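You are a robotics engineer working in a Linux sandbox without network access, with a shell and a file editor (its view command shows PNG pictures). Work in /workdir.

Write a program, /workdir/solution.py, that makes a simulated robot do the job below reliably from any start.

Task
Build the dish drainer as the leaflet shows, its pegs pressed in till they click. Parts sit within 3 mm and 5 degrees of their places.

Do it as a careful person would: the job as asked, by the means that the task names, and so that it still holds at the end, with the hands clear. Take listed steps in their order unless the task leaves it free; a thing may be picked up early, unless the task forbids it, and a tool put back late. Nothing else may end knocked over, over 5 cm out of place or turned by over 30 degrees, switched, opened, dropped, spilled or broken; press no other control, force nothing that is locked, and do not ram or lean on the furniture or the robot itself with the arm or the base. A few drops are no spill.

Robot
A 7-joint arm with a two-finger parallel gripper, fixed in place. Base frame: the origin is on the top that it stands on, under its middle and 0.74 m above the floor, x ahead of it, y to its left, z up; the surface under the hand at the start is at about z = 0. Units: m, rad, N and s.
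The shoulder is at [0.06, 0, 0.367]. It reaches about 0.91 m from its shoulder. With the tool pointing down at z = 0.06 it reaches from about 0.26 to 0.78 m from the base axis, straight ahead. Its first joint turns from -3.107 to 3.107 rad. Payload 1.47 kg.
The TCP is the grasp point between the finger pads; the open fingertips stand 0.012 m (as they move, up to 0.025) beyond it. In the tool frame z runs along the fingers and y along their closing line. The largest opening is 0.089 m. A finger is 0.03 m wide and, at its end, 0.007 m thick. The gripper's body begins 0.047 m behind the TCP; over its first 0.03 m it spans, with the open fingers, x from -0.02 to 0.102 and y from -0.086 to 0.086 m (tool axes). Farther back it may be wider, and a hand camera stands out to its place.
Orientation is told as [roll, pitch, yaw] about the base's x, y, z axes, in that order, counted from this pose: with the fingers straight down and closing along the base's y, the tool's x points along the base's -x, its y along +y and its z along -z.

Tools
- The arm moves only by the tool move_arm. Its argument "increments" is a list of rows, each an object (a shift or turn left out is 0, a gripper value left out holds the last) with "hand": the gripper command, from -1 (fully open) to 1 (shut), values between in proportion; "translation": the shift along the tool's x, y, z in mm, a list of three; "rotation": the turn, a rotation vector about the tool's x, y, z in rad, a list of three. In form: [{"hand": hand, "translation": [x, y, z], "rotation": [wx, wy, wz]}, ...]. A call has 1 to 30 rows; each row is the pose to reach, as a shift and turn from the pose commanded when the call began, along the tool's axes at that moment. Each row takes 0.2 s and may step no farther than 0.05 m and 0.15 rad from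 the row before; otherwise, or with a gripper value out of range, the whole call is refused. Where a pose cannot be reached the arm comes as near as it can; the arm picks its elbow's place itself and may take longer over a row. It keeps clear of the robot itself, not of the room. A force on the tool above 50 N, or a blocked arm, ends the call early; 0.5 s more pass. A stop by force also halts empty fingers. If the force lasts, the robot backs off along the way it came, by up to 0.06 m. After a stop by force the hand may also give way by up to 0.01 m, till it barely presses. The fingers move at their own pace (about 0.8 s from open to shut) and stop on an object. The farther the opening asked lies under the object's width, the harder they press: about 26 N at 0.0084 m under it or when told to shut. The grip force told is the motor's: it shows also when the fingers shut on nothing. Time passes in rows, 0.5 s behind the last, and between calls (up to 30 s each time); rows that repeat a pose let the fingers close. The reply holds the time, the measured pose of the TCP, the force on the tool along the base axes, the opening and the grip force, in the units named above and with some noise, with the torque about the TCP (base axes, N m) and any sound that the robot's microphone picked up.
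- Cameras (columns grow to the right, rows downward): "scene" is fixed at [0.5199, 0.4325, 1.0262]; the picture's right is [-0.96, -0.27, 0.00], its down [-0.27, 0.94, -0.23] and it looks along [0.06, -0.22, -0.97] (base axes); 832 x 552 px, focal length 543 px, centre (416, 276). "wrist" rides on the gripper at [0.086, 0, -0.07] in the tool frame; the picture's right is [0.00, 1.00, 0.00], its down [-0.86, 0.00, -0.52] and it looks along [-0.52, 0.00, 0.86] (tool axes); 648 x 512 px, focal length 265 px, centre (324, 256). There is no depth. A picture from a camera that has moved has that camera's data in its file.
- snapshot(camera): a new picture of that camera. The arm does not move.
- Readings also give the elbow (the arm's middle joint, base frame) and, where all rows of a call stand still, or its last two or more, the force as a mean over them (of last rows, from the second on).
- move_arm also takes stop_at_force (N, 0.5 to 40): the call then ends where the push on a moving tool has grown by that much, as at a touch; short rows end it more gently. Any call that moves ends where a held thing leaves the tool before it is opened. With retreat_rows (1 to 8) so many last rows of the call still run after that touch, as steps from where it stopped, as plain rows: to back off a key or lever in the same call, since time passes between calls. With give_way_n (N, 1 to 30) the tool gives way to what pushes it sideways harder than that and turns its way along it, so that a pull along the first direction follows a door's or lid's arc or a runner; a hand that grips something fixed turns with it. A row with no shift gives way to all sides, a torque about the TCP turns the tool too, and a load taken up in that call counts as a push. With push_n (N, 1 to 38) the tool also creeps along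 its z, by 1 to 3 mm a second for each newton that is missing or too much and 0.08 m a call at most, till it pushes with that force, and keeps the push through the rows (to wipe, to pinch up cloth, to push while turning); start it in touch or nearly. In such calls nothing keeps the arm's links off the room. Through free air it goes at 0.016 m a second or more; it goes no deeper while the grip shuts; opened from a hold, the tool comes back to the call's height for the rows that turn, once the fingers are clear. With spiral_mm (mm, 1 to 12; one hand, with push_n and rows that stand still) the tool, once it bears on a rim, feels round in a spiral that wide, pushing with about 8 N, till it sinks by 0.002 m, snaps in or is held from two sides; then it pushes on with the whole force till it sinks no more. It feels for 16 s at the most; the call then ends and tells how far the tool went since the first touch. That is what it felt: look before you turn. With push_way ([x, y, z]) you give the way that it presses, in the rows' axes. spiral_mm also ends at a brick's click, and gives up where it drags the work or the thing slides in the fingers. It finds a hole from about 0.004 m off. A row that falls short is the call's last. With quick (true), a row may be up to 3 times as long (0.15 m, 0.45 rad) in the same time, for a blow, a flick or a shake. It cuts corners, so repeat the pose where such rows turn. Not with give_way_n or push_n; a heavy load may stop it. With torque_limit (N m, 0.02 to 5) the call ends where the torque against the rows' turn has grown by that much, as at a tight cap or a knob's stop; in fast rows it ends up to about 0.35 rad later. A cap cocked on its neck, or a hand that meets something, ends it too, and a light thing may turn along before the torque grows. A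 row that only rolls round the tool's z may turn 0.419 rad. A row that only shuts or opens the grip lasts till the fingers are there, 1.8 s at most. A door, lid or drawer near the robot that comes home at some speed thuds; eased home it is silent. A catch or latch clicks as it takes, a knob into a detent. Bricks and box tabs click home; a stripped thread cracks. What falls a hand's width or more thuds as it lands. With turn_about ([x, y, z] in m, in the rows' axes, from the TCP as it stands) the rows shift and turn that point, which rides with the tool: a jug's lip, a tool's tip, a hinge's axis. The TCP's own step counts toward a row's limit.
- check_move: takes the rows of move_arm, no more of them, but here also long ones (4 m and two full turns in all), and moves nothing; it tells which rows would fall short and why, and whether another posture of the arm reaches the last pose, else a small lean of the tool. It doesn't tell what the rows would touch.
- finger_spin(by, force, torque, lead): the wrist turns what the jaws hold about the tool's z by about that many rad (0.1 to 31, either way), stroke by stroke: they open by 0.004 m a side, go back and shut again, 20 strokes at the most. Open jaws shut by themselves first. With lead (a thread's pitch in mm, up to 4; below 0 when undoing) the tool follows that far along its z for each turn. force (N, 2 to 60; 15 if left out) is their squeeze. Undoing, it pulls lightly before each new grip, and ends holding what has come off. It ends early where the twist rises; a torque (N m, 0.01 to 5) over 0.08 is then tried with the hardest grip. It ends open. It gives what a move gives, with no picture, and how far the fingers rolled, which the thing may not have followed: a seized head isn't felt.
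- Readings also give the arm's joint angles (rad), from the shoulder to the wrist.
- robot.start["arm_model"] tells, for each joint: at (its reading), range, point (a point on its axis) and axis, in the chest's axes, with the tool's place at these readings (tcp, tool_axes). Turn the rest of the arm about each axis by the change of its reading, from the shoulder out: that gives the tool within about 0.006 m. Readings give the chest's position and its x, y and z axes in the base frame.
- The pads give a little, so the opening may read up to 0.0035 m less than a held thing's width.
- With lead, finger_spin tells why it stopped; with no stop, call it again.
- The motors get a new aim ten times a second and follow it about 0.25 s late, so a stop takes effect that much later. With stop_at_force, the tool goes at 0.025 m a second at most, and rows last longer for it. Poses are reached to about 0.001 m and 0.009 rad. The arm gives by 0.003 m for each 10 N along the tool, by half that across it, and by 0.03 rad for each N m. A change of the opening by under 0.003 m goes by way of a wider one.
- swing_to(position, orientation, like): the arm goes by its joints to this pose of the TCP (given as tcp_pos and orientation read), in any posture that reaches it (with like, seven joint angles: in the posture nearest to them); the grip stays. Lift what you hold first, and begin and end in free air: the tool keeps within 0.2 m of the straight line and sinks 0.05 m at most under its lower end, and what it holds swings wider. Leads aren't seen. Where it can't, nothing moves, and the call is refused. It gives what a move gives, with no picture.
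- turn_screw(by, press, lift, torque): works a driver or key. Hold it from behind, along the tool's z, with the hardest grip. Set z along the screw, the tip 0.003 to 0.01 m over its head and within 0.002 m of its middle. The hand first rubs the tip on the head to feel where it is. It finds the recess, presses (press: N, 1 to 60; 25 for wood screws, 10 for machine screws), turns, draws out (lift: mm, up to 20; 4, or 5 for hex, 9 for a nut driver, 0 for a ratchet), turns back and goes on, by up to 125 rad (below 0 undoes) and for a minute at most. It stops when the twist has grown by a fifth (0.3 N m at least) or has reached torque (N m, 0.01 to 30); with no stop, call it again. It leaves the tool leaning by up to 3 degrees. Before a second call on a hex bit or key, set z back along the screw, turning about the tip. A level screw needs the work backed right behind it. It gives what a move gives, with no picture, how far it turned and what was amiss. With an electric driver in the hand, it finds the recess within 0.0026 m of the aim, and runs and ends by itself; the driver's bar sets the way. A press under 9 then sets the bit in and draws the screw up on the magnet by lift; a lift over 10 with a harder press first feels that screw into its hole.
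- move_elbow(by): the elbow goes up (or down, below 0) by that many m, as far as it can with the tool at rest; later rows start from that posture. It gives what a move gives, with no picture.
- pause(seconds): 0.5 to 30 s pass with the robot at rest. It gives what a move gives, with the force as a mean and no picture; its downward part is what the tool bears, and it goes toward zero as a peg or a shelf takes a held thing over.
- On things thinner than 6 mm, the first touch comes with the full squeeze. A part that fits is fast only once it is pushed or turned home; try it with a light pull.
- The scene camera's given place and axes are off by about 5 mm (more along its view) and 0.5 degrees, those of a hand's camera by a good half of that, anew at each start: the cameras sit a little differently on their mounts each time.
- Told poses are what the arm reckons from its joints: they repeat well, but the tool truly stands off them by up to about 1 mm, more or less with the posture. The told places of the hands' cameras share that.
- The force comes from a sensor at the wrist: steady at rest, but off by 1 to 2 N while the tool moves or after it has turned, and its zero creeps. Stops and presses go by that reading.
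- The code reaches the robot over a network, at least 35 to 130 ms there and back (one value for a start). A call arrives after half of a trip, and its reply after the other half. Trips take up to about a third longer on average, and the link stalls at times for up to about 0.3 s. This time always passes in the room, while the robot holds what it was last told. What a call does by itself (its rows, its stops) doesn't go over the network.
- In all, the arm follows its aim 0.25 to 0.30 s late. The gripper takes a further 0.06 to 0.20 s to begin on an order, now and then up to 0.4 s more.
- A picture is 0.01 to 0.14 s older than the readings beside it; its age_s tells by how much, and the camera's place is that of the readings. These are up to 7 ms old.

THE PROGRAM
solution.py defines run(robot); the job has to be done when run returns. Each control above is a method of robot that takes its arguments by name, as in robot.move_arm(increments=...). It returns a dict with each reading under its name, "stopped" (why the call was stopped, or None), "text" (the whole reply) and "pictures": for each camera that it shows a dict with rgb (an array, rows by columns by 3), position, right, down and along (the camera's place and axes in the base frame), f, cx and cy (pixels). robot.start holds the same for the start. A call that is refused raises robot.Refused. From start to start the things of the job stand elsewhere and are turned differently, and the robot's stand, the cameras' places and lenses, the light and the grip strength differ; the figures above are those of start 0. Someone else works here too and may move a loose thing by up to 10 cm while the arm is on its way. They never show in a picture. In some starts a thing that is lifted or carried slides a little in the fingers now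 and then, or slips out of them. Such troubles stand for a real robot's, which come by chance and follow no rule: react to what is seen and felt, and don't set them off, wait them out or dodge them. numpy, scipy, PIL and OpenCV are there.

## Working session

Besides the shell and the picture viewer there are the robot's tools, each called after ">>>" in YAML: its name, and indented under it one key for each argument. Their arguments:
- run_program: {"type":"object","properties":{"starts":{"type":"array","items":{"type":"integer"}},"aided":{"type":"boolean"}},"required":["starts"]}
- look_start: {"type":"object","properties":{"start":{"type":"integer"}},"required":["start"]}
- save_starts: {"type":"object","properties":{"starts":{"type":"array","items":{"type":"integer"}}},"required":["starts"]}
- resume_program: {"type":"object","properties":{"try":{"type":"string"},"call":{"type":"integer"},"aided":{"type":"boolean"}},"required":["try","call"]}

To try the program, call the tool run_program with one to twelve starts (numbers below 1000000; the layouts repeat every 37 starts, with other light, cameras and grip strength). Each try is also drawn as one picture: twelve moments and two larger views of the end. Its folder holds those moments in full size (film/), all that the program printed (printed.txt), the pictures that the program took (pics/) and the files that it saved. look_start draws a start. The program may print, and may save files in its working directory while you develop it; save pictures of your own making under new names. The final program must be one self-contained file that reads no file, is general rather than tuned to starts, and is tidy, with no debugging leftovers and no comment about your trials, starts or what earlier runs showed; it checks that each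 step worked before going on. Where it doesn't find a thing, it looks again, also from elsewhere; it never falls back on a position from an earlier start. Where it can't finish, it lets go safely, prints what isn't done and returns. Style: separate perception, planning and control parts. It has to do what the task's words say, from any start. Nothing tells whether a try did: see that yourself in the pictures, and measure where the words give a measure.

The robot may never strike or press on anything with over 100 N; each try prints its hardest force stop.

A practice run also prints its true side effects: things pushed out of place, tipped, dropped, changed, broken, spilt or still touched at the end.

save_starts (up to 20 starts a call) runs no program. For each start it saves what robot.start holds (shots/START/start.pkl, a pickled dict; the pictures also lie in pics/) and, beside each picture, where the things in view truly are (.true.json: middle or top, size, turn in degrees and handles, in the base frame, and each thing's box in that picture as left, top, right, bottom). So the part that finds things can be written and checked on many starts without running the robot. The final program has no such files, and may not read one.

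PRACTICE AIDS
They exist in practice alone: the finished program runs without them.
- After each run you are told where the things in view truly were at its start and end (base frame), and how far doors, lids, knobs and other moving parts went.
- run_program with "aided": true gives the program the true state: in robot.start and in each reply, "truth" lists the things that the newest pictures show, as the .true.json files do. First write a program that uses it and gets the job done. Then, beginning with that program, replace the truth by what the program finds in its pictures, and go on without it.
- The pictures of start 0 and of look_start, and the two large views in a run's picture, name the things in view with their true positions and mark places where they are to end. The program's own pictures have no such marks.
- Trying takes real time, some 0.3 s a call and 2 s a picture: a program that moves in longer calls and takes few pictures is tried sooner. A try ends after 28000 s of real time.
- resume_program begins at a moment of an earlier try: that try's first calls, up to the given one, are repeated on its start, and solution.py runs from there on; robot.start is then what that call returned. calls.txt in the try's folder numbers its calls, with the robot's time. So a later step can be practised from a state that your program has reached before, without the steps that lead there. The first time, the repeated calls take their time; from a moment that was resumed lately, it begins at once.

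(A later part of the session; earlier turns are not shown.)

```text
truly, at the start (base frame, m): slotted rail middle [0.33, 0.03, 0.022], turned -90.0 degrees; slotted rail middle [0.272, 0.03, 0.022], turned -90.0 degrees; plate fin middle [0.87, 0.045, 0.048], turned -180.0 degrees; plate fin middle [0.836, 0.045, 0.048], turned -180.0 degrees; plate fin middle [0.802, 0.045, 0.048], turned -180.0 degrees; plate fin middle [0.768, 0.045, 0.048], turned -180.0 degrees; plate fin middle [0.734, 0.045, 0.048], turned -180.0 degrees; cutlery pot middle [0.198, 0.005, 0.056], turned -180.0 degrees; cup peg middle [0.43, 0.182, 0.054], turned -180.0 degrees; cup peg middle [0.372, 0.182, 0.054], turned -180.0 degrees; cup peg middle [0.314, 0.182, 0.054], turned -180.0 degrees; cup peg middle [0.256, 0.182, 0.054], turned -180.0 degrees; cup peg middle [0.198, 0.182, 0.054], turned -180.0 degrees; dish drainer leaflet middle [0.537, -0.278, 0.133], turned -165.0 degrees; drainer base middle [0.53, 0.03, 0.024], turned -180.0 degrees; grey work board middle [0.53, 0.065, 0.016], turned -180.0 degrees
truly, at the end (base frame, m): slotted rail middle [0.57, -0.042, 0.037], turned 0.0 degrees; slotted rail middle [0.57, 0.039, 0.037], turned 0.0 degrees; plate fin middle [0.638, -0.002, 0.066], turned 180.0 degrees; plate fin middle [0.604, -0.001, 0.066], turned 180.0 degrees; plate fin middle [0.57, -0.001, 0.066], turned 180.0 degrees; plate fin middle [0.536, -0.002, 0.066], turned 180.0 degrees; plate fin middle [0.502, -0.002, 0.066], turned 180.0 degrees; cutlery pot middle [0.42, -0.009, 0.071], turned -90.0 degrees; cup peg middle [0.647, 0.105, 0.075], turned 180.0 degrees; cup peg middle [0.589, 0.104, 0.076], turned -180.0 degrees; cup peg middle [0.53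, 0.104, 0.07], turned -180.0 degrees; cup peg middle [0.473, 0.104, 0.07], turned -180.0 degrees; cup peg middle [0.415, 0.104, 0.07], turned 180.0 degrees; drainer base middle [0.53, 0.03, 0.024], turned -180.0 degrees; grey work board middle [0.53, 0.065, 0.016], turned -180.0 degrees; dish drainer leaflet middle [0.537, -0.278, 0.133], turned -165.0 degrees
.0]]
stopped in row 7: the force on the tool changed by as much as was asked; the commanded pose now lies on the row's line, as far along as the tool got
!! t: 225.8
tcp_pos: [0.4739, 0.1042, 0.1089]
orientation: [0.0, 0.002, -3.14]
ft_force: [-1.5, -2.3, 7.1]
wrist_torque: [-0.18, 0.13, 0.0]
width: 0.0157
gripper_force: 28.3
joint angles: [0.014, 0.3, 0.216, 2.409, -0.148, 0.442, 0.354]
elbow: [0.1952, 0.0131, 0.632]
joints allow a turn about the tool's z of: [3.491, -4.014]
chest position: [-0.0001, 0.0001, 0.3669]
chest axes: [[1.0, 0.0, 0.0001], [0.0, 1.0, 0.0], [-0.0001, 0.0, 1.0]]
!! t: 228.7
tcp_pos: [0.472, 0.1047, 0.1641]
orientation: [-0.005, 0.0, -3.14]
ft_force: [0.4, -0.1, 0.0]
wrist_torque: [-0.02, 0.05, 0.01]
width: 0.04
gripper_force: 0.0
joint angles: [-0.012, 0.141, 0.257, 2.407, -0.054, 0.597, 0.284]
elbow: [0.152, 0.012, 0.6498]
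joints allow a turn about the tool's z of: [2.793, -4.014]
chest position: [-0.0001, 0.0001, 0.3669]
chest axes: [[1.0, 0.0, 0.0], [0.0, 1.0, 0.0], [0.0, 0.0, 1.0]]
!! t: 243.2
tcp_pos: [0.4138, 0.104, 0.1101]
orientation: [0.002, -0.266, -3.14]
ft_force: [-0.1, 0.6, -3.1]
wrist_torque: [-0.02, -0.05, 0.01]
width: 0.0157
gripper_force: 28.0
joint angles: [0.023, 0.281, 0.229, 2.384, 0.0, 0.74, 0.248]
elbow: [0.1899, 0.015, 0.6341]
joints allow a turn about the tool's z of: [2.967, -4.014]
chest position: [-0.0001, 0.0001, 0.3669]
chest axes: [[1.0, 0.0, 0.0], [0.0, 1.0, 0.0], [0.0, 0.0, 1.0]]
stopped in row 7: the force on the tool changed by as much as was asked; the commanded pose now lies on the row's line, as far along as the tool got
!! t: 244.5
tcp_pos: [0.4152, 0.1041, 0.1075]
orientation: [0.002, -0.264, -3.14]
ft_force: [-0.9, -0.3, 6.8]
wrist_torque: [0.01, 0.1, -0.01]
width: 0.0157
gripper_force: 27.5
joint angles: [0.024, 0.291, 0.225, 2.381, -0.003, 0.733, 0.251]
elbow: [0.1929, 0.0151, 0.633]
joints allow a turn about the tool's z of: [2.967, -4.014]
chest position: [-0.0001, 0.0001, 0.3669]
chest axes: [[1.0, 0.0, 0.0001], [0.0, 1.0, 0.0], [-0.0001, 0.0, 1.0]]
heard: snap
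!! t: 248.0
tcp_pos: [0.4137, 0.1029, 0.1632]
orientation: [0.002, -0.264, -3.14]
ft_force: [0.0, -0.1, 0.1]
wrist_torque: [0.02, 0.0, -0.01]
width: 0.04
gripper_force: 0.0
joint angles: [0.012, 0.138, 0.239, 2.37, 0.038, 0.892, 0.223]
elbow: [0.1509, 0.0141, 0.6501]
joints allow a turn about the tool's z of: [2.793, -3.316]
chest position: [-0.0001, 0.0001, 0.3669]
chest axes: [[1.0, 0.0, 0.0], [0.0, 1.0, 0.0], [0.0, 0.0, 1.0]]

start 10: the program ran to its end; ended at 245 s after 172 calls; force stops 0; side effects: none; picture: runs/007_start10/film.png
truly, at the start (base frame, m): slotted rail middle [0.33, 0.03, 0.022], turned -90.0 degrees; slotted rail middle [0.272, 0.03, 0.022], turned -90.0 degrees; plate fin middle [0.87, 0.045, 0.048], turned -180.0 degrees; plate fin middle [0.836, 0.045, 0.048], turned -180.0 degrees; plate fin middle [0.802, 0.045, 0.048], turned -180.0 degrees; plate fin middle [0.768, 0.045, 0.048], turned -180.0 degrees; plate fin middle [0.734, 0.045, 0.048], turned -180.0 degrees; cutlery pot middle [0.198, 0.005, 0.056], turned -180.0 degrees; cup peg middle [0.43, 0.182, 0.054], turned -180.0 degrees; cup peg middle [0.372, 0.182, 0.054], turned -180.0 degrees; cup peg middle [0.314, 0.182, 0.054], turned -180.0 degrees; cup peg middle [0.256, 0.182, 0.054], turned -180.0 degrees; cup peg middle [0.198, 0.182, 0.054], turned -180.0 degrees; drainer base middle [0.53, 0.03, 0.024], turned -180.0 degrees; grey work board middle [0.53, 0.065, 0.016], turned -180.0 degrees
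truly, at the end (base frame, m): slotted rail middle [0.57, -0.042, 0.037], turned 0.0 degrees; slotted rail middle [0.57, 0.039, 0.037], turned 0.0 degrees; plate fin middle [0.637, -0.001, 0.066], turned 180.0 degrees; plate fin middle [0.604, -0.001, 0.066], turned -180.0 degrees; plate fin middle [0.57, -0.002, 0.066], turned 180.0 degrees; plate fin middle [0.536, -0.002, 0.066], turned -180.0 degrees; plate fin middle [0.502, -0.001, 0.066], turned 180.0 degrees; cutlery pot middle [0.421, -0.009, 0.071], turned -90.0 degrees; cup peg middle [0.647, 0.104, 0.073], turned 180.0 degrees; cup peg middle [0.589, 0.104, 0.07], turned -180.0 degrees; cup peg middle [0.531, 0.104, 0.07], turned -180.0 degrees; cup peg middle [0.474, 0.104, 0.07], turned 180.0 degrees; cup peg middle [0.415, 0.104, 0.069], turned -180.0 degrees; drainer base middle [0.53, 0.03, 0.024], turned 180.0 degrees; grey work board middle [0.53, 0.065, 0.016], turned -180.0 degrees; dish drainer leaflet middle [0.611, -0.279, 0.133], turned 167.0 degrees
stopped in row 7: the force on the tool changed by as much as was asked; the commanded pose now lies on the row's line, as far along as the tool got
!! t: 220.9
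tcp_pos: [0.4742, 0.1042, 0.1089]
orientation: [-0.001, 0.0, 3.14]
ft_force: [-1.7, 0.1, 7.1]
wrist_torque: [-0.04, 0.08, 0.01]
width: 0.0157
gripper_force: 27.8
joint angles: [0.024, 0.3, 0.206, 2.405, -0.138, 0.445, 0.347]
elbow: [0.195, 0.0139, 0.6321]
joints allow a turn about the tool's z of: [3.491, -4.014]
chest position: [-0.0, -0.0001, 0.3669]
chest axes: [[1.0, 0.0, 0.0001], [0.0, 1.0, 0.0], [-0.0001, 0.0, 1.0]]
heard: snap
!! t: 223.6
tcp_pos: [0.4712, 0.1039, 0.1642]
orientation: [-0.001, 0.0, 3.14]
ft_force: [-0.2, -0.1, -0.4]
wrist_torque: [0.0, -0.01, 0.0]
width: 0.04
gripper_force: 0.0
joint angles: [0.0, 0.138, 0.244, 2.409, -0.056, 0.599, 0.29]
elbow: [0.151, 0.0129, 0.65]
joints allow a turn about the tool's z of: [2.793, -4.014]
chest position: [-0.0, -0.0001, 0.3669]
chest axes: [[1.0, 0.0, 0.0], [0.0, 1.0, 0.0], [0.0, 0.0, 1.0]]
!! t: 237.3
tcp_pos: [0.4141, 0.1042, 0.1102]
orientation: [0.001, -0.264, -3.14]
ft_force: [0.6, -0.5, -4.6]
wrist_torque: [-0.03, -0.04, 0.0]
width: 0.0157
gripper_force: 27.6
joint angles: [0.033, 0.281, 0.218, 2.384, 0.005, 0.74, 0.246]
elbow: [0.1901, 0.0161, 0.634]
joints allow a turn about the tool's z of: [2.967, -4.014]
chest position: [-0.0, -0.0001, 0.3669]
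chest axes: [[1.0, 0.0, -0.0001], [0.0, 1.0, 0.0], [0.0001, 0.0, 1.0]]
stopped in row 7: the force on the tool changed by as much as was asked; the commanded pose now lies on the row's line, as far along as the tool got
!! t: 238.4
tcp_pos: [0.4154, 0.1047, 0.1085]
orientation: [0.001, -0.266, -3.141]
ft_force: [-1.9, -0.9, 7.0]
wrist_torque: [-0.09, 0.15, 0.0]
width: 0.0157
gripper_force: 27.6
joint angles: [0.035, 0.29, 0.216, 2.375, 0.002, 0.74, 0.248]
elbow: [0.1929, 0.0161, 0.633]
joints allow a turn about the tool's z of: [2.967, -4.014]
chest position: [-0.0, -0.0001, 0.3669]
chest axes: [[1.0, 0.0, 0.0001], [0.0, 1.0, 0.0], [-0.0001, 0.0, 1.0]]
heard: snap
!! t: 241.8
tcp_pos: [0.4148, 0.1041, 0.1638]
orientation: [0.001, -0.266, -3.141]
ft_force: [0.1, -0.1, 0.0]
wrist_torque: [0.03, 0.01, 0.0]
width: 0.04
gripper_force: 0.0
joint angles: [0.024, 0.141, 0.229, 2.365, 0.042, 0.897, 0.225]
elbow: [0.1509, 0.0141, 0.6501]
joints allow a turn about the tool's z of: [2.793, -3.316]
chest position: [-0.0, -0.0001, 0.3669]
chest axes: [[1.0, 0.0, 0.0], [0.0, 1.0, 0.0], [0.0, 0.0, 1.0]]

start 11: the program ran to its end; ended at 244 s after 174 calls; force stops 0; side effects: none; picture: runs/007_start11/film.png
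truly, at the start (base frame, m): slotted rail middle [0.33, 0.03, 0.022], turned -90.0 degrees; slotted rail middle [0.272, 0.03, 0.022], turned -90.0 degrees; plate fin middle [0.87, 0.045, 0.048], turned -180.0 degrees; plate fin middle [0.836, 0.045, 0.048], turned -180.0 degrees; plate fin middle [0.802, 0.045, 0.048], turned -180.0 degrees; plate fin middle [0.768, 0.045, 0.048], turned -180.0 degrees; plate fin middle [0.734, 0.045, 0.048], turned -180.0 degrees; cutlery pot middle [0.198, 0.005, 0.056], turned -180.0 degrees; cup peg middle [0.43, 0.182, 0.054], turned -180.0 degrees; cup peg middle [0.372, 0.182, 0.054], turned -180.0 degrees; cup peg middle [0.314, 0.182, 0.054], turned -180.0 degrees; cup peg middle [0.256, 0.182, 0.054], turned -180.0 degrees; cup peg middle [0.198, 0.182, 0.054], turned -180.0 degrees; dish drainer leaflet middle [0.655, -0.23, 0.133], turned 178.0 degrees; drainer base middle [0.53, 0.03, 0.024], turned -180.0 degrees; grey work board middle [0.53, 0.065, 0.016], turned -180.0 degrees
truly, at the end (base frame, m): slotted rail middle [0.57, -0.042, 0.037], turned 0.0 degrees; slotted rail middle [0.272, 0.03, 0.022], turned -90.0 degrees; plate fin middle [0.638, 0.003, 0.064], turned 180.0 degrees; plate fin middle [0.604, 0.001, 0.064], turned 180.0 degrees; plate fin middle [0.57, 0.0, 0.064], turned 180.0 degrees; plate fin middle [0.536, 0.0, 0.064], turned 179.0 degrees; plate fin middle [0.502, 0.002, 0.064], turned -180.0 degrees; cutlery pot middle [0.421, -0.009, 0.071], turned -90.0 degrees; cup peg middle [0.647, 0.105, 0.076], turned 180.0 degrees; cup peg middle [0.589, 0.104, 0.07], turned -180.0 degrees; cup peg middle [0.531, 0.104, 0.07], turned -180.0 degrees; cup peg middle [0.473, 0.104, 0.069],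 turned 180.0 degrees; cup peg middle [0.415, 0.104, 0.069], turned -180.0 degrees; drainer base middle [0.53, 0.03, 0.024], turned -180.0 degrees; grey work board middle [0.53, 0.065, 0.016], turned -180.0 degrees; dish drainer leaflet middle [0.655, -0.23, 0.133], turned 178.0 degrees
on the row's line, as far along as the tool got
!! t: 220.1
tcp_pos: [0.4735, 0.104, 0.1077]
orientation: [-0.004, -0.002, -3.138]
ft_force: [-1.8, -0.9, 7.0]
wrist_torque: [-0.1, 0.09, -0.01]
width: 0.0155
gripper_force: 23.2
joint angles: [0.091, 0.298, 0.143, 2.41, -0.089, 0.438, 0.305]
elbow: [0.195, 0.0199, 0.6319]
joints allow a turn about the tool's z of: [3.665, -4.014]
chest position: [-0.0001, -0.0001, 0.3672]
chest axes: [[1.0, 0.0, 0.0001], [0.0, 1.0, 0.0], [-0.0001, 0.0, 1.0]]
heard: snap
stops so far: 1
!! t: 222.7
tcp_pos: [0.4713, 0.1035, 0.1633]
orientation: [-0.005, 0.0, -3.138]
ft_force: [-0.1, 0.2, 0.1]
wrist_torque: [-0.03, 0.01, 0.0]
width: 0.0399
gripper_force: 0.0
joint angles: [0.073, 0.138, 0.169, 2.41, -0.033, 0.595, 0.265]
elbow: [0.15, 0.0161, 0.6501]
joints allow a turn about the tool's z of: [2.793, -4.014]
chest position: [-0.0001, -0.0001, 0.3672]
chest axes: [[1.0, 0.0, 0.0], [0.0, 1.0, 0.0], [0.0, 0.0, 1.0]]
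stops so far: 1
!! t: 236.9
tcp_pos: [0.4141, 0.1039, 0.1107]
orientation: [0.002, -0.264, -3.142]
ft_force: [1.0, 0.1, -4.5]
wrist_torque: [0.0, 0.0, -0.02]
width: 0.0155
gripper_force: 23.7
joint angles: [0.094, 0.276, 0.159, 2.384, 0.03, 0.74, 0.227]
elbow: [0.1879, 0.0199, 0.6348]
joints allow a turn about the tool's z of: [2.967, -4.014]
chest position: [-0.0001, -0.0001, 0.3672]
chest axes: [[1.0, 0.0, -0.0001], [0.0, 1.0, 0.0], [0.0001, 0.0, 1.0]]
stops so far: 1
stopped in row 7: the force on the tool changed by as much as was asked; the commanded pose now lies on the row's line, as far along as the tool got
!! t: 237.9
tcp_pos: [0.4163, 0.104, 0.1076]
orientation: [0.0, -0.264, -3.14]
ft_force: [-1.9, 0.6, 6.7]
wrist_torque: [0.0, 0.04, 0.02]
width: 0.0155
gripper_force: 23.9
joint angles: [0.093, 0.29, 0.157, 2.375, 0.028, 0.737, 0.223]
elbow: [0.1918, 0.0211, 0.6331]
joints allow a turn about the tool's z of: [2.967, -4.014]
chest position: [-0.0001, -0.0001, 0.3672]
chest axes: [[1.0, 0.0, 0.0001], [0.0, 1.0, 0.0], [-0.0001, 0.0, 1.0]]
heard: snap
stops so far: 1
!! t: 240.6
tcp_pos: [0.4143, 0.1038, 0.1645]
orientation: [0.0, -0.262, -3.14]
ft_force: [-0.4, 0.1, -0.3]
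wrist_torque: [-0.01, -0.04, 0.01]
width: 0.0399
gripper_force: 0.0
joint angles: [0.086, 0.134, 0.166, 2.368, 0.054, 0.895, 0.213]
elbow: [0.1491, 0.016, 0.65]
joints allow a turn about the tool's z of: [2.793, -3.316]
chest position: [-0.0001, -0.0001, 0.3672]
chest axes: [[1.0, 0.0, 0.0], [0.0, 1.0, 0.0], [0.0, 0.0, 1.0]]
stops so far: 1

start 12: the program ran to its end; ended at 241 s after 172 calls; force stops 0; side effects: none; picture: runs/007_start12/film.png
truly, at the start (base frame, m): slotted rail middle [0.33, -0.02, 0.022], turned -90.0 degrees; slotted rail middle [0.272, -0.02, 0.022], turned -90.0 degrees; plate fin middle [0.87, -0.005, 0.048], turned -180.0 degrees; plate fin middle [0.836, -0.005, 0.048], turned -180.0 degrees; plate fin middle [0.802, -0.005, 0.048], turned -180.0 degrees; plate fin middle [0.768, -0.005, 0.048], turned -180.0 degrees; plate fin middle [0.734, -0.005, 0.048], turned -180.0 degrees; cutlery pot middle [0.198, -0.045, 0.056], turned -180.0 degrees; cup peg middle [0.43, 0.132, 0.054], turned -180.0 degrees; cup peg middle [0.372, 0.132, 0.054], turned -180.0 degrees; cup peg middle [0.314, 0.132, 0.054], turned -180.0 degrees; cup peg middle [0.256, 0.132, 0.054], turned -180.0 degrees; cup peg middle [0.198, 0.132, 0.054], turned -180.0 degrees; grey work board middle [0.53, 0.015, 0.016], turned -180.0 degrees; drainer base middle [0.53, -0.02, 0.024], turned -180.0 degrees
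truly, at the end (base frame, m): slotted rail middle [0.57, -0.092, 0.037], turned 0.0 degrees; slotted rail middle [0.57, -0.011, 0.037], turned 0.0 degrees; plate fin middle [0.624, -0.051, 0.075], turned -180.0 degrees; plate fin middle [0.603, -0.052, 0.066], turned -180.0 degrees; plate fin middle [0.57, -0.051, 0.066], turned -180.0 degrees; plate fin middle [0.536, -0.052, 0.066], turned -180.0 degrees; plate fin middle [0.502, -0.051, 0.066], turned -180.0 degrees; cutlery pot middle [0.421, -0.059, 0.071], turned -91.0 degrees; cup peg middle [0.646, 0.054, 0.076], turned 180.0 degrees; cup peg middle [0.589, 0.054, 0.071], turned -180.0 degrees; cup peg middle [0.53, 0.054, 0.069], turned -180.0 degrees; cup peg middle [0.473, 0.054, 0.07], turned -180.0 degrees; cup peg middle [0.416, 0.054, 0.07], turned -169.0 degrees; drainer base middle [0.53, -0.02, 0.024], turned -180.0 degrees; grey work board middle [0.53, 0.015, 0.016], turned -180.0 degrees; dish drainer leaflet middle [0.595, -0.306, 0.133], turned -172.0 degrees
]
stopped in row 7: the force on the tool changed by as much as was asked; the commanded pose now lies on the row's line, as far along as the tool got
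!! t: 217.8
tcp_pos: [0.4734, 0.0543, 0.1063]
orientation: [0.003, 0.005, -3.142]
ft_force: [0.0, -0.3, 7.0]
wrist_torque: [0.0, -0.03, 0.0]
width: 0.0155
gripper_force: 28.2
joint angles: [-0.138, 0.286, 0.25, 2.445, -0.183, 0.421, 0.267]
elbow: [0.192, -0.005, 0.634]
joints allow a turn about the tool's z of: [3.665, -4.014]
chest position: [-0.0, -0.0, 0.367]
chest axes: [[1.0, 0.0, 0.0001], [0.0, 1.0, 0.0], [-0.0001, 0.0, 1.0]]
heard: snap
!! t: 221.5
tcp_pos: [0.472, 0.0536, 0.162]
orientation: [-0.002, 0.0, -3.14]
ft_force: [-0.1, -0.2, -0.1]
wrist_torque: [0.02, -0.02, -0.01]
width: 0.0399
gripper_force: 0.1
joint angles: [-0.178, 0.12, 0.302, 2.442, -0.063, 0.585, 0.175]
elbow: [0.147, 0.0001, 0.6518]
joints allow a turn about the tool's z of: [2.967, -3.316]
chest position: [-0.0, -0.0, 0.367]
chest axes: [[1.0, 0.0, 0.0], [0.0, 1.0, 0.0], [0.0, 0.0, 1.0]]
!! t: 234.5
tcp_pos: [0.4129, 0.0541, 0.1085]
orientation: [0.005, -0.269, 3.138]
ft_force: [-0.8, 0.1, -6.0]
wrist_torque: [0.01, 0.11, 0.02]
width: 0.0152
gripper_force: 28.1
joint angles: [-0.129, 0.265, 0.258, 2.417, -0.054, 0.737, 0.178]
elbow: [0.1862, -0.0029, 0.637]
joints allow a turn about the tool's z of: [2.967, -4.014]
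chest position: [-0.0, -0.0, 0.367]
chest axes: [[1.0, 0.0, -0.0001], [0.0, 1.0, 0.0], [0.0001, 0.0, 1.0]]
heard: snap
stopped in row 7: the force on the tool changed by as much as was asked; the commanded pose now lies on the row's line, as far along as the tool got
!! t: 235.5
tcp_pos: [0.4176, 0.0542, 0.1072]
orientation: [0.005, -0.258, 3.138]
ft_force: [-1.5, 0.2, 8.4]
wrist_torque: [-0.01, 0.07, 0.0]
width: 0.0152
gripper_force: 27.5
joint angles: [-0.127, 0.274, 0.257, 2.409, -0.061, 0.726, 0.182]
elbow: [0.1891, -0.0031, 0.6351]
joints allow a turn about the tool's z of: [3.665, -3.84]
chest position: [-0.0, -0.0, 0.367]
chest axes: [[1.0, 0.0, 0.0001], [0.0, 1.0, 0.0], [-0.0001, 0.0, 1.0]]
!! t: 238.2
tcp_pos: [0.4138, 0.0538, 0.1629]
orientation: [0.005, -0.256, 3.138]
ft_force: [0.1, 0.0, -0.2]
wrist_torque: [-0.02, 0.01, -0.02]
width: 0.0399
gripper_force: 0.0
joint angles: [-0.14, 0.108, 0.274, 2.41, 0.002, 0.881, 0.14]
elbow: [0.1432, 0.003, 0.6529]
joints allow a turn about the tool's z of: [2.967, -3.142]
chest position: [-0.0, -0.0, 0.367]
chest axes: [[1.0, 0.0, 0.0], [0.0, 1.0, 0.0], [0.0, 0.0, 1.0]]

start 13: the program ran to its end; ended at 235 s after 172 calls; force stops 0; side effects: none; picture: runs/007_start13/film.png
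truly, at the start (base frame, m): slotted rail middle [0.33, -0.02, 0.022], turned -90.0 degrees; slotted rail middle [0.272, -0.02, 0.022], turned -90.0 degrees; plate fin middle [0.87, -0.005, 0.048], turned -180.0 degrees; plate fin middle [0.836, -0.005, 0.048], turned -180.0 degrees; plate fin middle [0.802, -0.005, 0.048], turned -180.0 degrees; plate fin middle [0.768, -0.005, 0.048], turned -180.0 degrees; plate fin middle [0.734, -0.005, 0.048], turned -180.0 degrees; cutlery pot middle [0.198, -0.045, 0.056], turned -180.0 degrees; cup peg middle [0.43, 0.132, 0.054], turned -180.0 degrees; cup peg middle [0.372, 0.132, 0.054], turned -180.0 degrees; cup peg middle [0.314, 0.132, 0.054], turned -180.0 degrees; cup peg middle [0.256, 0.132, 0.054], turned -180.0 degrees; cup peg middle [0.198, 0.132, 0.054], turned -180.0 degrees; drainer base middle [0.53, -0.02, 0.024], turned -180.0 degrees; grey work board middle [0.53, 0.015, 0.016], turned -180.0 degrees; dish drainer leaflet middle [0.53, -0.305, 0.133], turned 179.0 degrees
truly, at the end (base frame, m): slotted rail middle [0.57, -0.092, 0.037], turned 0.0 degrees; slotted rail middle [0.57, -0.011, 0.037], turned 0.0 degrees; plate fin middle [0.638, -0.051, 0.066], turned 180.0 degrees; plate fin middle [0.604, -0.051, 0.066], turned 180.0 degrees; plate fin middle [0.57, -0.052, 0.066], turned -180.0 degrees; plate fin middle [0.537, -0.051, 0.066], turned 180.0 degrees; plate fin middle [0.502, -0.051, 0.066], turned 180.0 degrees; cutlery pot middle [0.42, -0.059, 0.071], turned -94.0 degrees; cup peg middle [0.647, 0.055, 0.076], turned -180.0 degrees; cup peg middle [0.589, 0.054, 0.076], turned -180.0 degrees; cup peg middle [0.531, 0.054, 0.07], turned 180.0 degrees; cup peg middle [0.473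, 0.054, 0.075], turned 180.0 degrees; cup peg middle [0.415, 0.054, 0.069], turned -180.0 degrees; drainer base middle [0.53, -0.02, 0.024], turned -180.0 degrees; grey work board middle [0.53, 0.015, 0.016], turned -180.0 degrees; dish drainer leaflet middle [0.53, -0.305, 0.133], turned 179.0 degrees
1, 0.0, 1.0]]
heard: snap
!! t: 199.8
tcp_pos: [0.528, 0.0538, 0.164]
orientation: [0.0, 0.002, 3.138]
ft_force: [-0.2, 0.0, 0.2]
wrist_torque: [0.01, -0.01, 0.0]
width: 0.0401
gripper_force: 0.0
joint angles: [-0.222, 0.276, 0.337, 2.231, -0.148, 0.654, 0.225]
elbow: [0.1881, -0.011, 0.635]
joints allow a turn about the tool's z of: [2.967, -3.84]
chest position: [0.0001, 0.0, 0.367]
chest axes: [[1.0, 0.0, 0.0], [0.0, 1.0, 0.0], [0.0, 0.0, 1.0]]
!! t: 212.1
tcp_pos: [0.4729, 0.0538, 0.1199]
orientation: [0.0, -0.002, -3.138]
ft_force: [0.2, -0.1, 0.0]
wrist_torque: [0.02, 0.01, 0.0]
width: 0.0156
gripper_force: 27.7
joint angles: [-0.246, 0.253, 0.354, 2.443, -0.192, 0.468, 0.267]
elbow: [0.1817, -0.012, 0.6379]
joints allow a turn about the tool's z of: [2.967, -4.014]
chest position: [0.0001, 0.0, 0.367]
chest axes: [[1.0, 0.0, 0.0], [0.0, 1.0, 0.0], [0.0, 0.0, 1.0]]
stopped in row 5: the force on the tool changed by as much as was asked; the commanded pose now lies on the row's line, as far along as the tool got
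!! t: 228.3
tcp_pos: [0.4132, 0.0542, 0.1105]
orientation: [0.0, -0.26, -3.141]
ft_force: [0.8, 0.0, -5.1]
wrist_torque: [0.05, -0.07, 0.0]
width: 0.0156
gripper_force: 27.7
joint angles: [-0.244, 0.262, 0.368, 2.424, -0.094, 0.731, 0.202]
elbow: [0.184, -0.011, 0.6368]
joints allow a turn about the tool's z of: [2.967, -3.84]
chest position: [0.0001, 0.0, 0.367]
chest axes: [[1.0, 0.0, -0.0001], [0.0, 1.0, 0.0], [0.0001, 0.0, 1.0]]
stopped in row 7: the force on the tool changed by as much as was asked; the commanded pose now lies on the row's line, as far along as the tool got
!! t: 229.4
tcp_pos: [0.4147, 0.0541, 0.1075]
orientation: [0.002, -0.261, 3.142]
ft_force: [-1.8, -0.3, 7.7]
wrist_torque: [-0.01, 0.12, 0.0]
width: 0.0156
gripper_force: 27.5
joint angles: [-0.241, 0.278, 0.365, 2.417, -0.101, 0.728, 0.208]
elbow: [0.1879, -0.012, 0.6349]
joints allow a turn about the tool's z of: [2.967, -3.84]
chest position: [0.0001, 0.0, 0.367]
chest axes: [[1.0, 0.0, 0.0001], [0.0, 1.0, 0.0], [-0.0001, 0.0, 1.0]]
heard: snap
!! t: 232.0
tcp_pos: [0.4127, 0.0544, 0.1649]
orientation: [0.002, -0.258, 3.14]
ft_force: [0.0, 0.0, -0.1]
wrist_torque: [0.0, 0.02, 0.0]
width: 0.0401
gripper_force: 0.1
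joint angles: [-0.258, 0.106, 0.393, 2.41, -0.009, 0.888, 0.145]
elbow: [0.142, -0.001, 0.6529]
joints allow a turn about the tool's z of: [2.967, -3.142]
chest position: [0.0001, 0.0, 0.367]
chest axes: [[1.0, 0.0, 0.0], [0.0, 1.0, 0.0], [0.0, 0.0, 1.0]]

start 14: the program ran to its end; ended at 243 s after 172 calls; force stops 0; side effects: none; picture: runs/007_start14/film.png
truly, at the start (base frame, m): slotted rail middle [0.33, 0.08, 0.022], turned -90.0 degrees; slotted rail middle [0.272, 0.08, 0.022], turned -90.0 degrees; plate fin middle [0.87, 0.095, 0.048], turned -180.0 degrees; plate fin middle [0.836, 0.095, 0.048], turned -180.0 degrees; plate fin middle [0.802, 0.095, 0.048], turned -180.0 degrees; plate fin middle [0.768, 0.095, 0.048], turned -180.0 degrees; plate fin middle [0.734, 0.095, 0.048], turned -180.0 degrees; cutlery pot middle [0.198, 0.055, 0.056], turned -180.0 degrees; cup peg middle [0.43, 0.232, 0.054], turned -180.0 degrees; cup peg middle [0.372, 0.232, 0.054], turned -180.0 degrees; cup peg middle [0.314, 0.232, 0.054], turned -180.0 degrees; cup peg middle [0.256, 0.232, 0.054], turned -180.0 degrees; cup peg middle [0.198, 0.232, 0.054], turned -180.0 degrees; drainer base middle [0.53, 0.08, 0.024], turned -180.0 degrees; grey work board middle [0.53, 0.115, 0.016], turned -180.0 degrees; dish drainer leaflet middle [0.49, -0.172, 0.133], turned 178.0 degrees
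truly, at the end (base frame, m): slotted rail middle [0.57, 0.008, 0.037], turned 0.0 degrees; slotted rail middle [0.57, 0.089, 0.037], turned 0.0 degrees; plate fin middle [0.638, 0.049, 0.066], turned -180.0 degrees; plate fin middle [0.604, 0.049, 0.066], turned 180.0 degrees; plate fin middle [0.57, 0.048, 0.066], turned -180.0 degrees; plate fin middle [0.536, 0.049, 0.066], turned 180.0 degrees; plate fin middle [0.503, 0.048, 0.066], turned -180.0 degrees; cutlery pot middle [0.42, 0.041, 0.071], turned -90.0 degrees; cup peg middle [0.647, 0.155, 0.075], turned -180.0 degrees; cup peg middle [0.589, 0.154, 0.071], turned -180.0 degrees; cup peg middle [0.531, 0.154, 0.07], turned -180.0 degrees; cup peg middle [0.473, 0.154, 0.07], turned -179.0 degrees; cup peg middle [0.415, 0.154, 0.069], turned -180.0 degrees; drainer base middle [0.53, 0.08, 0.024], turned -180.0 degrees; grey work board middle [0.53, 0.115, 0.016], turned -180.0 degrees; dish drainer leaflet middle [0.49, -0.172, 0.133], turned 178.0 degrees
n the tool changed by as much as was asked; the commanded pose now lies on the row's line, as far along as the tool got
!! t: 218.7
tcp_pos: [0.4746, 0.1543, 0.1104]
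orientation: [-0.004, -0.005, 3.142]
ft_force: [-1.0, -1.5, 7.3]
wrist_torque: [-0.09, 0.04, 0.01]
width: 0.0156
gripper_force: 27.4
joint angles: [-0.038, 0.353, 0.37, 2.342, -0.258, 0.489, 0.543]
elbow: [0.2078, 0.0128, 0.625]
joints allow a turn about the tool's z of: [3.491, -4.189]
chest position: [0.0001, -0.0001, 0.367]
chest axes: [[1.0, 0.0, 0.0001], [0.0, 1.0, 0.0], [-0.0001, 0.0, 1.0]]
heard: snap
!! t: 222.1
tcp_pos: [0.4734, 0.154, 0.1658]
orientation: [-0.002, -0.003, 3.142]
ft_force: [-0.2, -0.4, -0.6]
wrist_torque: [0.06, -0.03, 0.0]
width: 0.0401
gripper_force: 0.1
joint angles: [-0.084, 0.195, 0.435, 2.34, -0.134, 0.63, 0.454]
elbow: [0.1649, 0.013, 0.645]
joints allow a turn about the tool's z of: [2.618, -4.189]
chest position: [0.0001, -0.0001, 0.367]
chest axes: [[1.0, 0.0, 0.0], [0.0, 1.0, 0.0], [0.0, 0.0, 1.0]]
!! t: 235.7
tcp_pos: [0.4128, 0.1539, 0.1105]
orientation: [-0.002, -0.265, 3.142]
ft_force: [0.2, -0.1, -4.4]
wrist_torque: [0.03, -0.04, -0.02]
width: 0.0156
gripper_force: 27.9
joint angles: [-0.079, 0.339, 0.438, 2.334, -0.072, 0.75, 0.414]
elbow: [0.2031, 0.0111, 0.6279]
joints allow a turn about the tool's z of: [2.793, -4.189]
chest position: [0.0001, -0.0001, 0.367]
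chest axes: [[1.0, 0.0, -0.0001], [0.0, 1.0, 0.0], [0.0001, 0.0, 1.0]]
stopped in row 7: the force on the tool changed by as much as was asked; the commanded pose now lies on the row's line, as far along as the tool got
!! t: 236.7
tcp_pos: [0.4145, 0.1544, 0.1079]
orientation: [0.0, -0.263, 3.142]
ft_force: [-1.7, -1.0, 7.5]
wrist_torque: [-0.07, 0.11, 0.0]
width: 0.0156
gripper_force: 28.0
joint angles: [-0.073, 0.351, 0.433, 2.325, -0.08, 0.747, 0.421]
elbow: [0.2071, 0.0109, 0.6262]
joints allow a turn about the tool's z of: [2.793, -4.189]
chest position: [0.0001, -0.0001, 0.367]
chest axes: [[1.0, 0.0, 0.0001], [0.0, 1.0, 0.0], [-0.0001, 0.0, 1.0]]
heard: snap
!! t: 240.1
tcp_pos: [0.414, 0.1533, 0.1645]
orientation: [0.0, -0.265, 3.142]
ft_force: [-0.1, 0.3, -0.3]
wrist_torque: [-0.05, -0.01, 0.01]
width: 0.0401
gripper_force: 0.0
joint angles: [-0.103, 0.194, 0.469, 2.314, 0.009, 0.901, 0.363]
elbow: [0.164, 0.0131, 0.6461]
joints allow a turn about the tool's z of: [2.793, -4.189]
chest position: [0.0001, -0.0001, 0.367]
chest axes: [[1.0, 0.0, 0.0], [0.0, 1.0, 0.0], [0.0, 0.0, 1.0]]

start 16: the program ran to its end; ended at 239 s after 172 calls; force stops 0; side effects: none; picture: runs/007_start16/film.png
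truly, at the start (base frame, m): slotted rail middle [0.33, 0.03, 0.022], turned -90.0 degrees; slotted rail middle [0.272, 0.03, 0.022], turned -90.0 degrees; plate fin middle [0.87, 0.045, 0.048], turned -180.0 degrees; plate fin middle [0.836, 0.045, 0.048], turned -180.0 degrees; plate fin middle [0.802, 0.045, 0.048], turned -180.0 degrees; plate fin middle [0.768, 0.045, 0.048], turned -180.0 degrees; plate fin middle [0.734, 0.045, 0.048], turned -180.0 degrees; cutlery pot middle [0.198, 0.005, 0.056], turned -180.0 degrees; cup peg middle [0.43, 0.182, 0.054], turned -180.0 degrees; cup peg middle [0.372, 0.182, 0.054], turned -180.0 degrees; cup peg middle [0.314, 0.182, 0.054], turned -180.0 degrees; cup peg middle [0.256, 0.182, 0.054], turned -180.0 degrees; cup peg middle [0.198, 0.182, 0.054], turned -180.0 degrees; drainer base middle [0.53, 0.03, 0.024], turned -180.0 degrees; grey work board middle [0.53, 0.065, 0.016], turned -180.0 degrees
truly, at the end (base frame, m): slotted rail middle [0.57, -0.042, 0.037], turned 0.0 degrees; slotted rail middle [0.57, 0.039, 0.037], turned 0.0 degrees; plate fin middle [0.638, -0.001, 0.066], turned 180.0 degrees; plate fin middle [0.604, -0.001, 0.066], turned 180.0 degrees; plate fin middle [0.57, -0.001, 0.066], turned 180.0 degrees; plate fin middle [0.536, -0.001, 0.066], turned 180.0 degrees; plate fin middle [0.502, -0.002, 0.066], turned 180.0 degrees; cutlery pot middle [0.421, -0.01, 0.071], turned -90.0 degrees; cup peg middle [0.647, 0.104, 0.073], turned -179.0 degrees; cup peg middle [0.589, 0.104, 0.07], turned -179.0 degrees; cup peg middle [0.531, 0.104, 0.071], turned -180.0 degrees; cup peg middle [0.473, 0.104, 0.071], turned -180.0 degrees; cup peg middle [0.416, 0.104, 0.07], turned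 -180.0 degrees; drainer base middle [0.53, 0.03, 0.024], turned -180.0 degrees; grey work board middle [0.53, 0.065, 0.016], turned -180.0 degrees; dish drainer leaflet middle [0.633, -0.281, 0.133], turned -167.0 degrees
stopped in row 7: the force on the tool changed by as much as was asked; the commanded pose now lies on the row's line, as far along as the tool got
!! t: 216.2
tcp_pos: [0.4746, 0.1046, 0.1086]
orientation: [0.003, 0.003, 3.14]
ft_force: [0.1, -0.1, 7.1]
wrist_torque: [-0.02, -0.02, 0.01]
width: 0.0157
gripper_force: 22.2
joint angles: [0.0, 0.304, 0.23, 2.405, -0.169, 0.445, 0.377]
elbow: [0.1959, 0.0121, 0.6311]
joints allow a turn about the tool's z of: [3.491, -4.014]
chest position: [-0.0001, -0.0, 0.3671]
chest axes: [[1.0, 0.0, 0.0001], [0.0, 1.0, 0.0], [-0.0001, 0.0, 1.0]]
!! t: 218.8
tcp_pos: [0.4716, 0.1041, 0.1633]
orientation: [0.003, 0.005, 3.14]
ft_force: [0.1, 0.1, -0.1]
wrist_torque: [-0.03, 0.01, 0.01]
width: 0.04
gripper_force: 0.0
joint angles: [-0.028, 0.141, 0.274, 2.41, -0.075, 0.593, 0.309]
elbow: [0.1521, 0.0119, 0.6499]
joints allow a turn about the tool's z of: [2.793, -4.014]
chest position: [-0.0001, -0.0, 0.3671]
chest axes: [[1.0, 0.0, 0.0], [0.0, 1.0, 0.0], [0.0, 0.0, 1.0]]
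!! t: 232.6
tcp_pos: [0.4145, 0.1043, 0.1116]
orientation: [0.002, -0.272, 3.141]
ft_force: [-0.9, 0.4, -4.9]
wrist_torque: [0.03, 0.07, 0.0]
width: 0.0157
gripper_force: 21.8
joint angles: [0.005, 0.284, 0.244, 2.375, -0.003, 0.754, 0.253]
elbow: [0.1911, 0.0128, 0.6339]
joints allow a turn about the tool's z of: [2.967, -4.014]
chest position: [-0.0001, -0.0, 0.3671]
chest axes: [[1.0, 0.0, -0.0001], [0.0, 1.0, 0.0], [0.0001, 0.0, 1.0]]
stopped in row 7: the force on the tool changed by as much as was asked; the commanded pose now lies on the row's line, as far along as the tool got
!! t: 233.7
tcp_pos: [0.4173, 0.1047, 0.1102]
orientation: [0.002, -0.26, 3.14]
ft_force: [0.1, -0.6, 7.3]
wrist_torque: [-0.03, -0.02, 0.0]
width: 0.0157
gripper_force: 21.6
joint angles: [0.009, 0.288, 0.241, 2.375, -0.009, 0.738, 0.258]
elbow: [0.1919, 0.014, 0.6331]
joints allow a turn about the tool's z of: [2.967, -4.014]
chest position: [-0.0001, -0.0, 0.3671]
chest axes: [[1.0, 0.0, 0.0001], [0.0, 1.0, 0.0], [-0.0001, 0.0, 1.0]]
heard: snap
!! t: 236.2
tcp_pos: [0.4146, 0.1039, 0.1655]
orientation: [-0.003, -0.265, 3.14]
ft_force: [-0.1, 0.2, 0.0]
wrist_torque: [-0.03, 0.01, 0.0]
width: 0.0403
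gripper_force: 0.1
joint angles: [-0.007, 0.136, 0.258, 2.367, 0.044, 0.901, 0.225]
elbow: [0.1501, 0.013, 0.6501]
joints allow a turn about the tool's z of: [2.793, -3.316]
chest position: [-0.0001, -0.0, 0.3671]
chest axes: [[1.0, 0.0, 0.0], [0.0, 1.0, 0.0], [0.0, 0.0, 1.0]]
```

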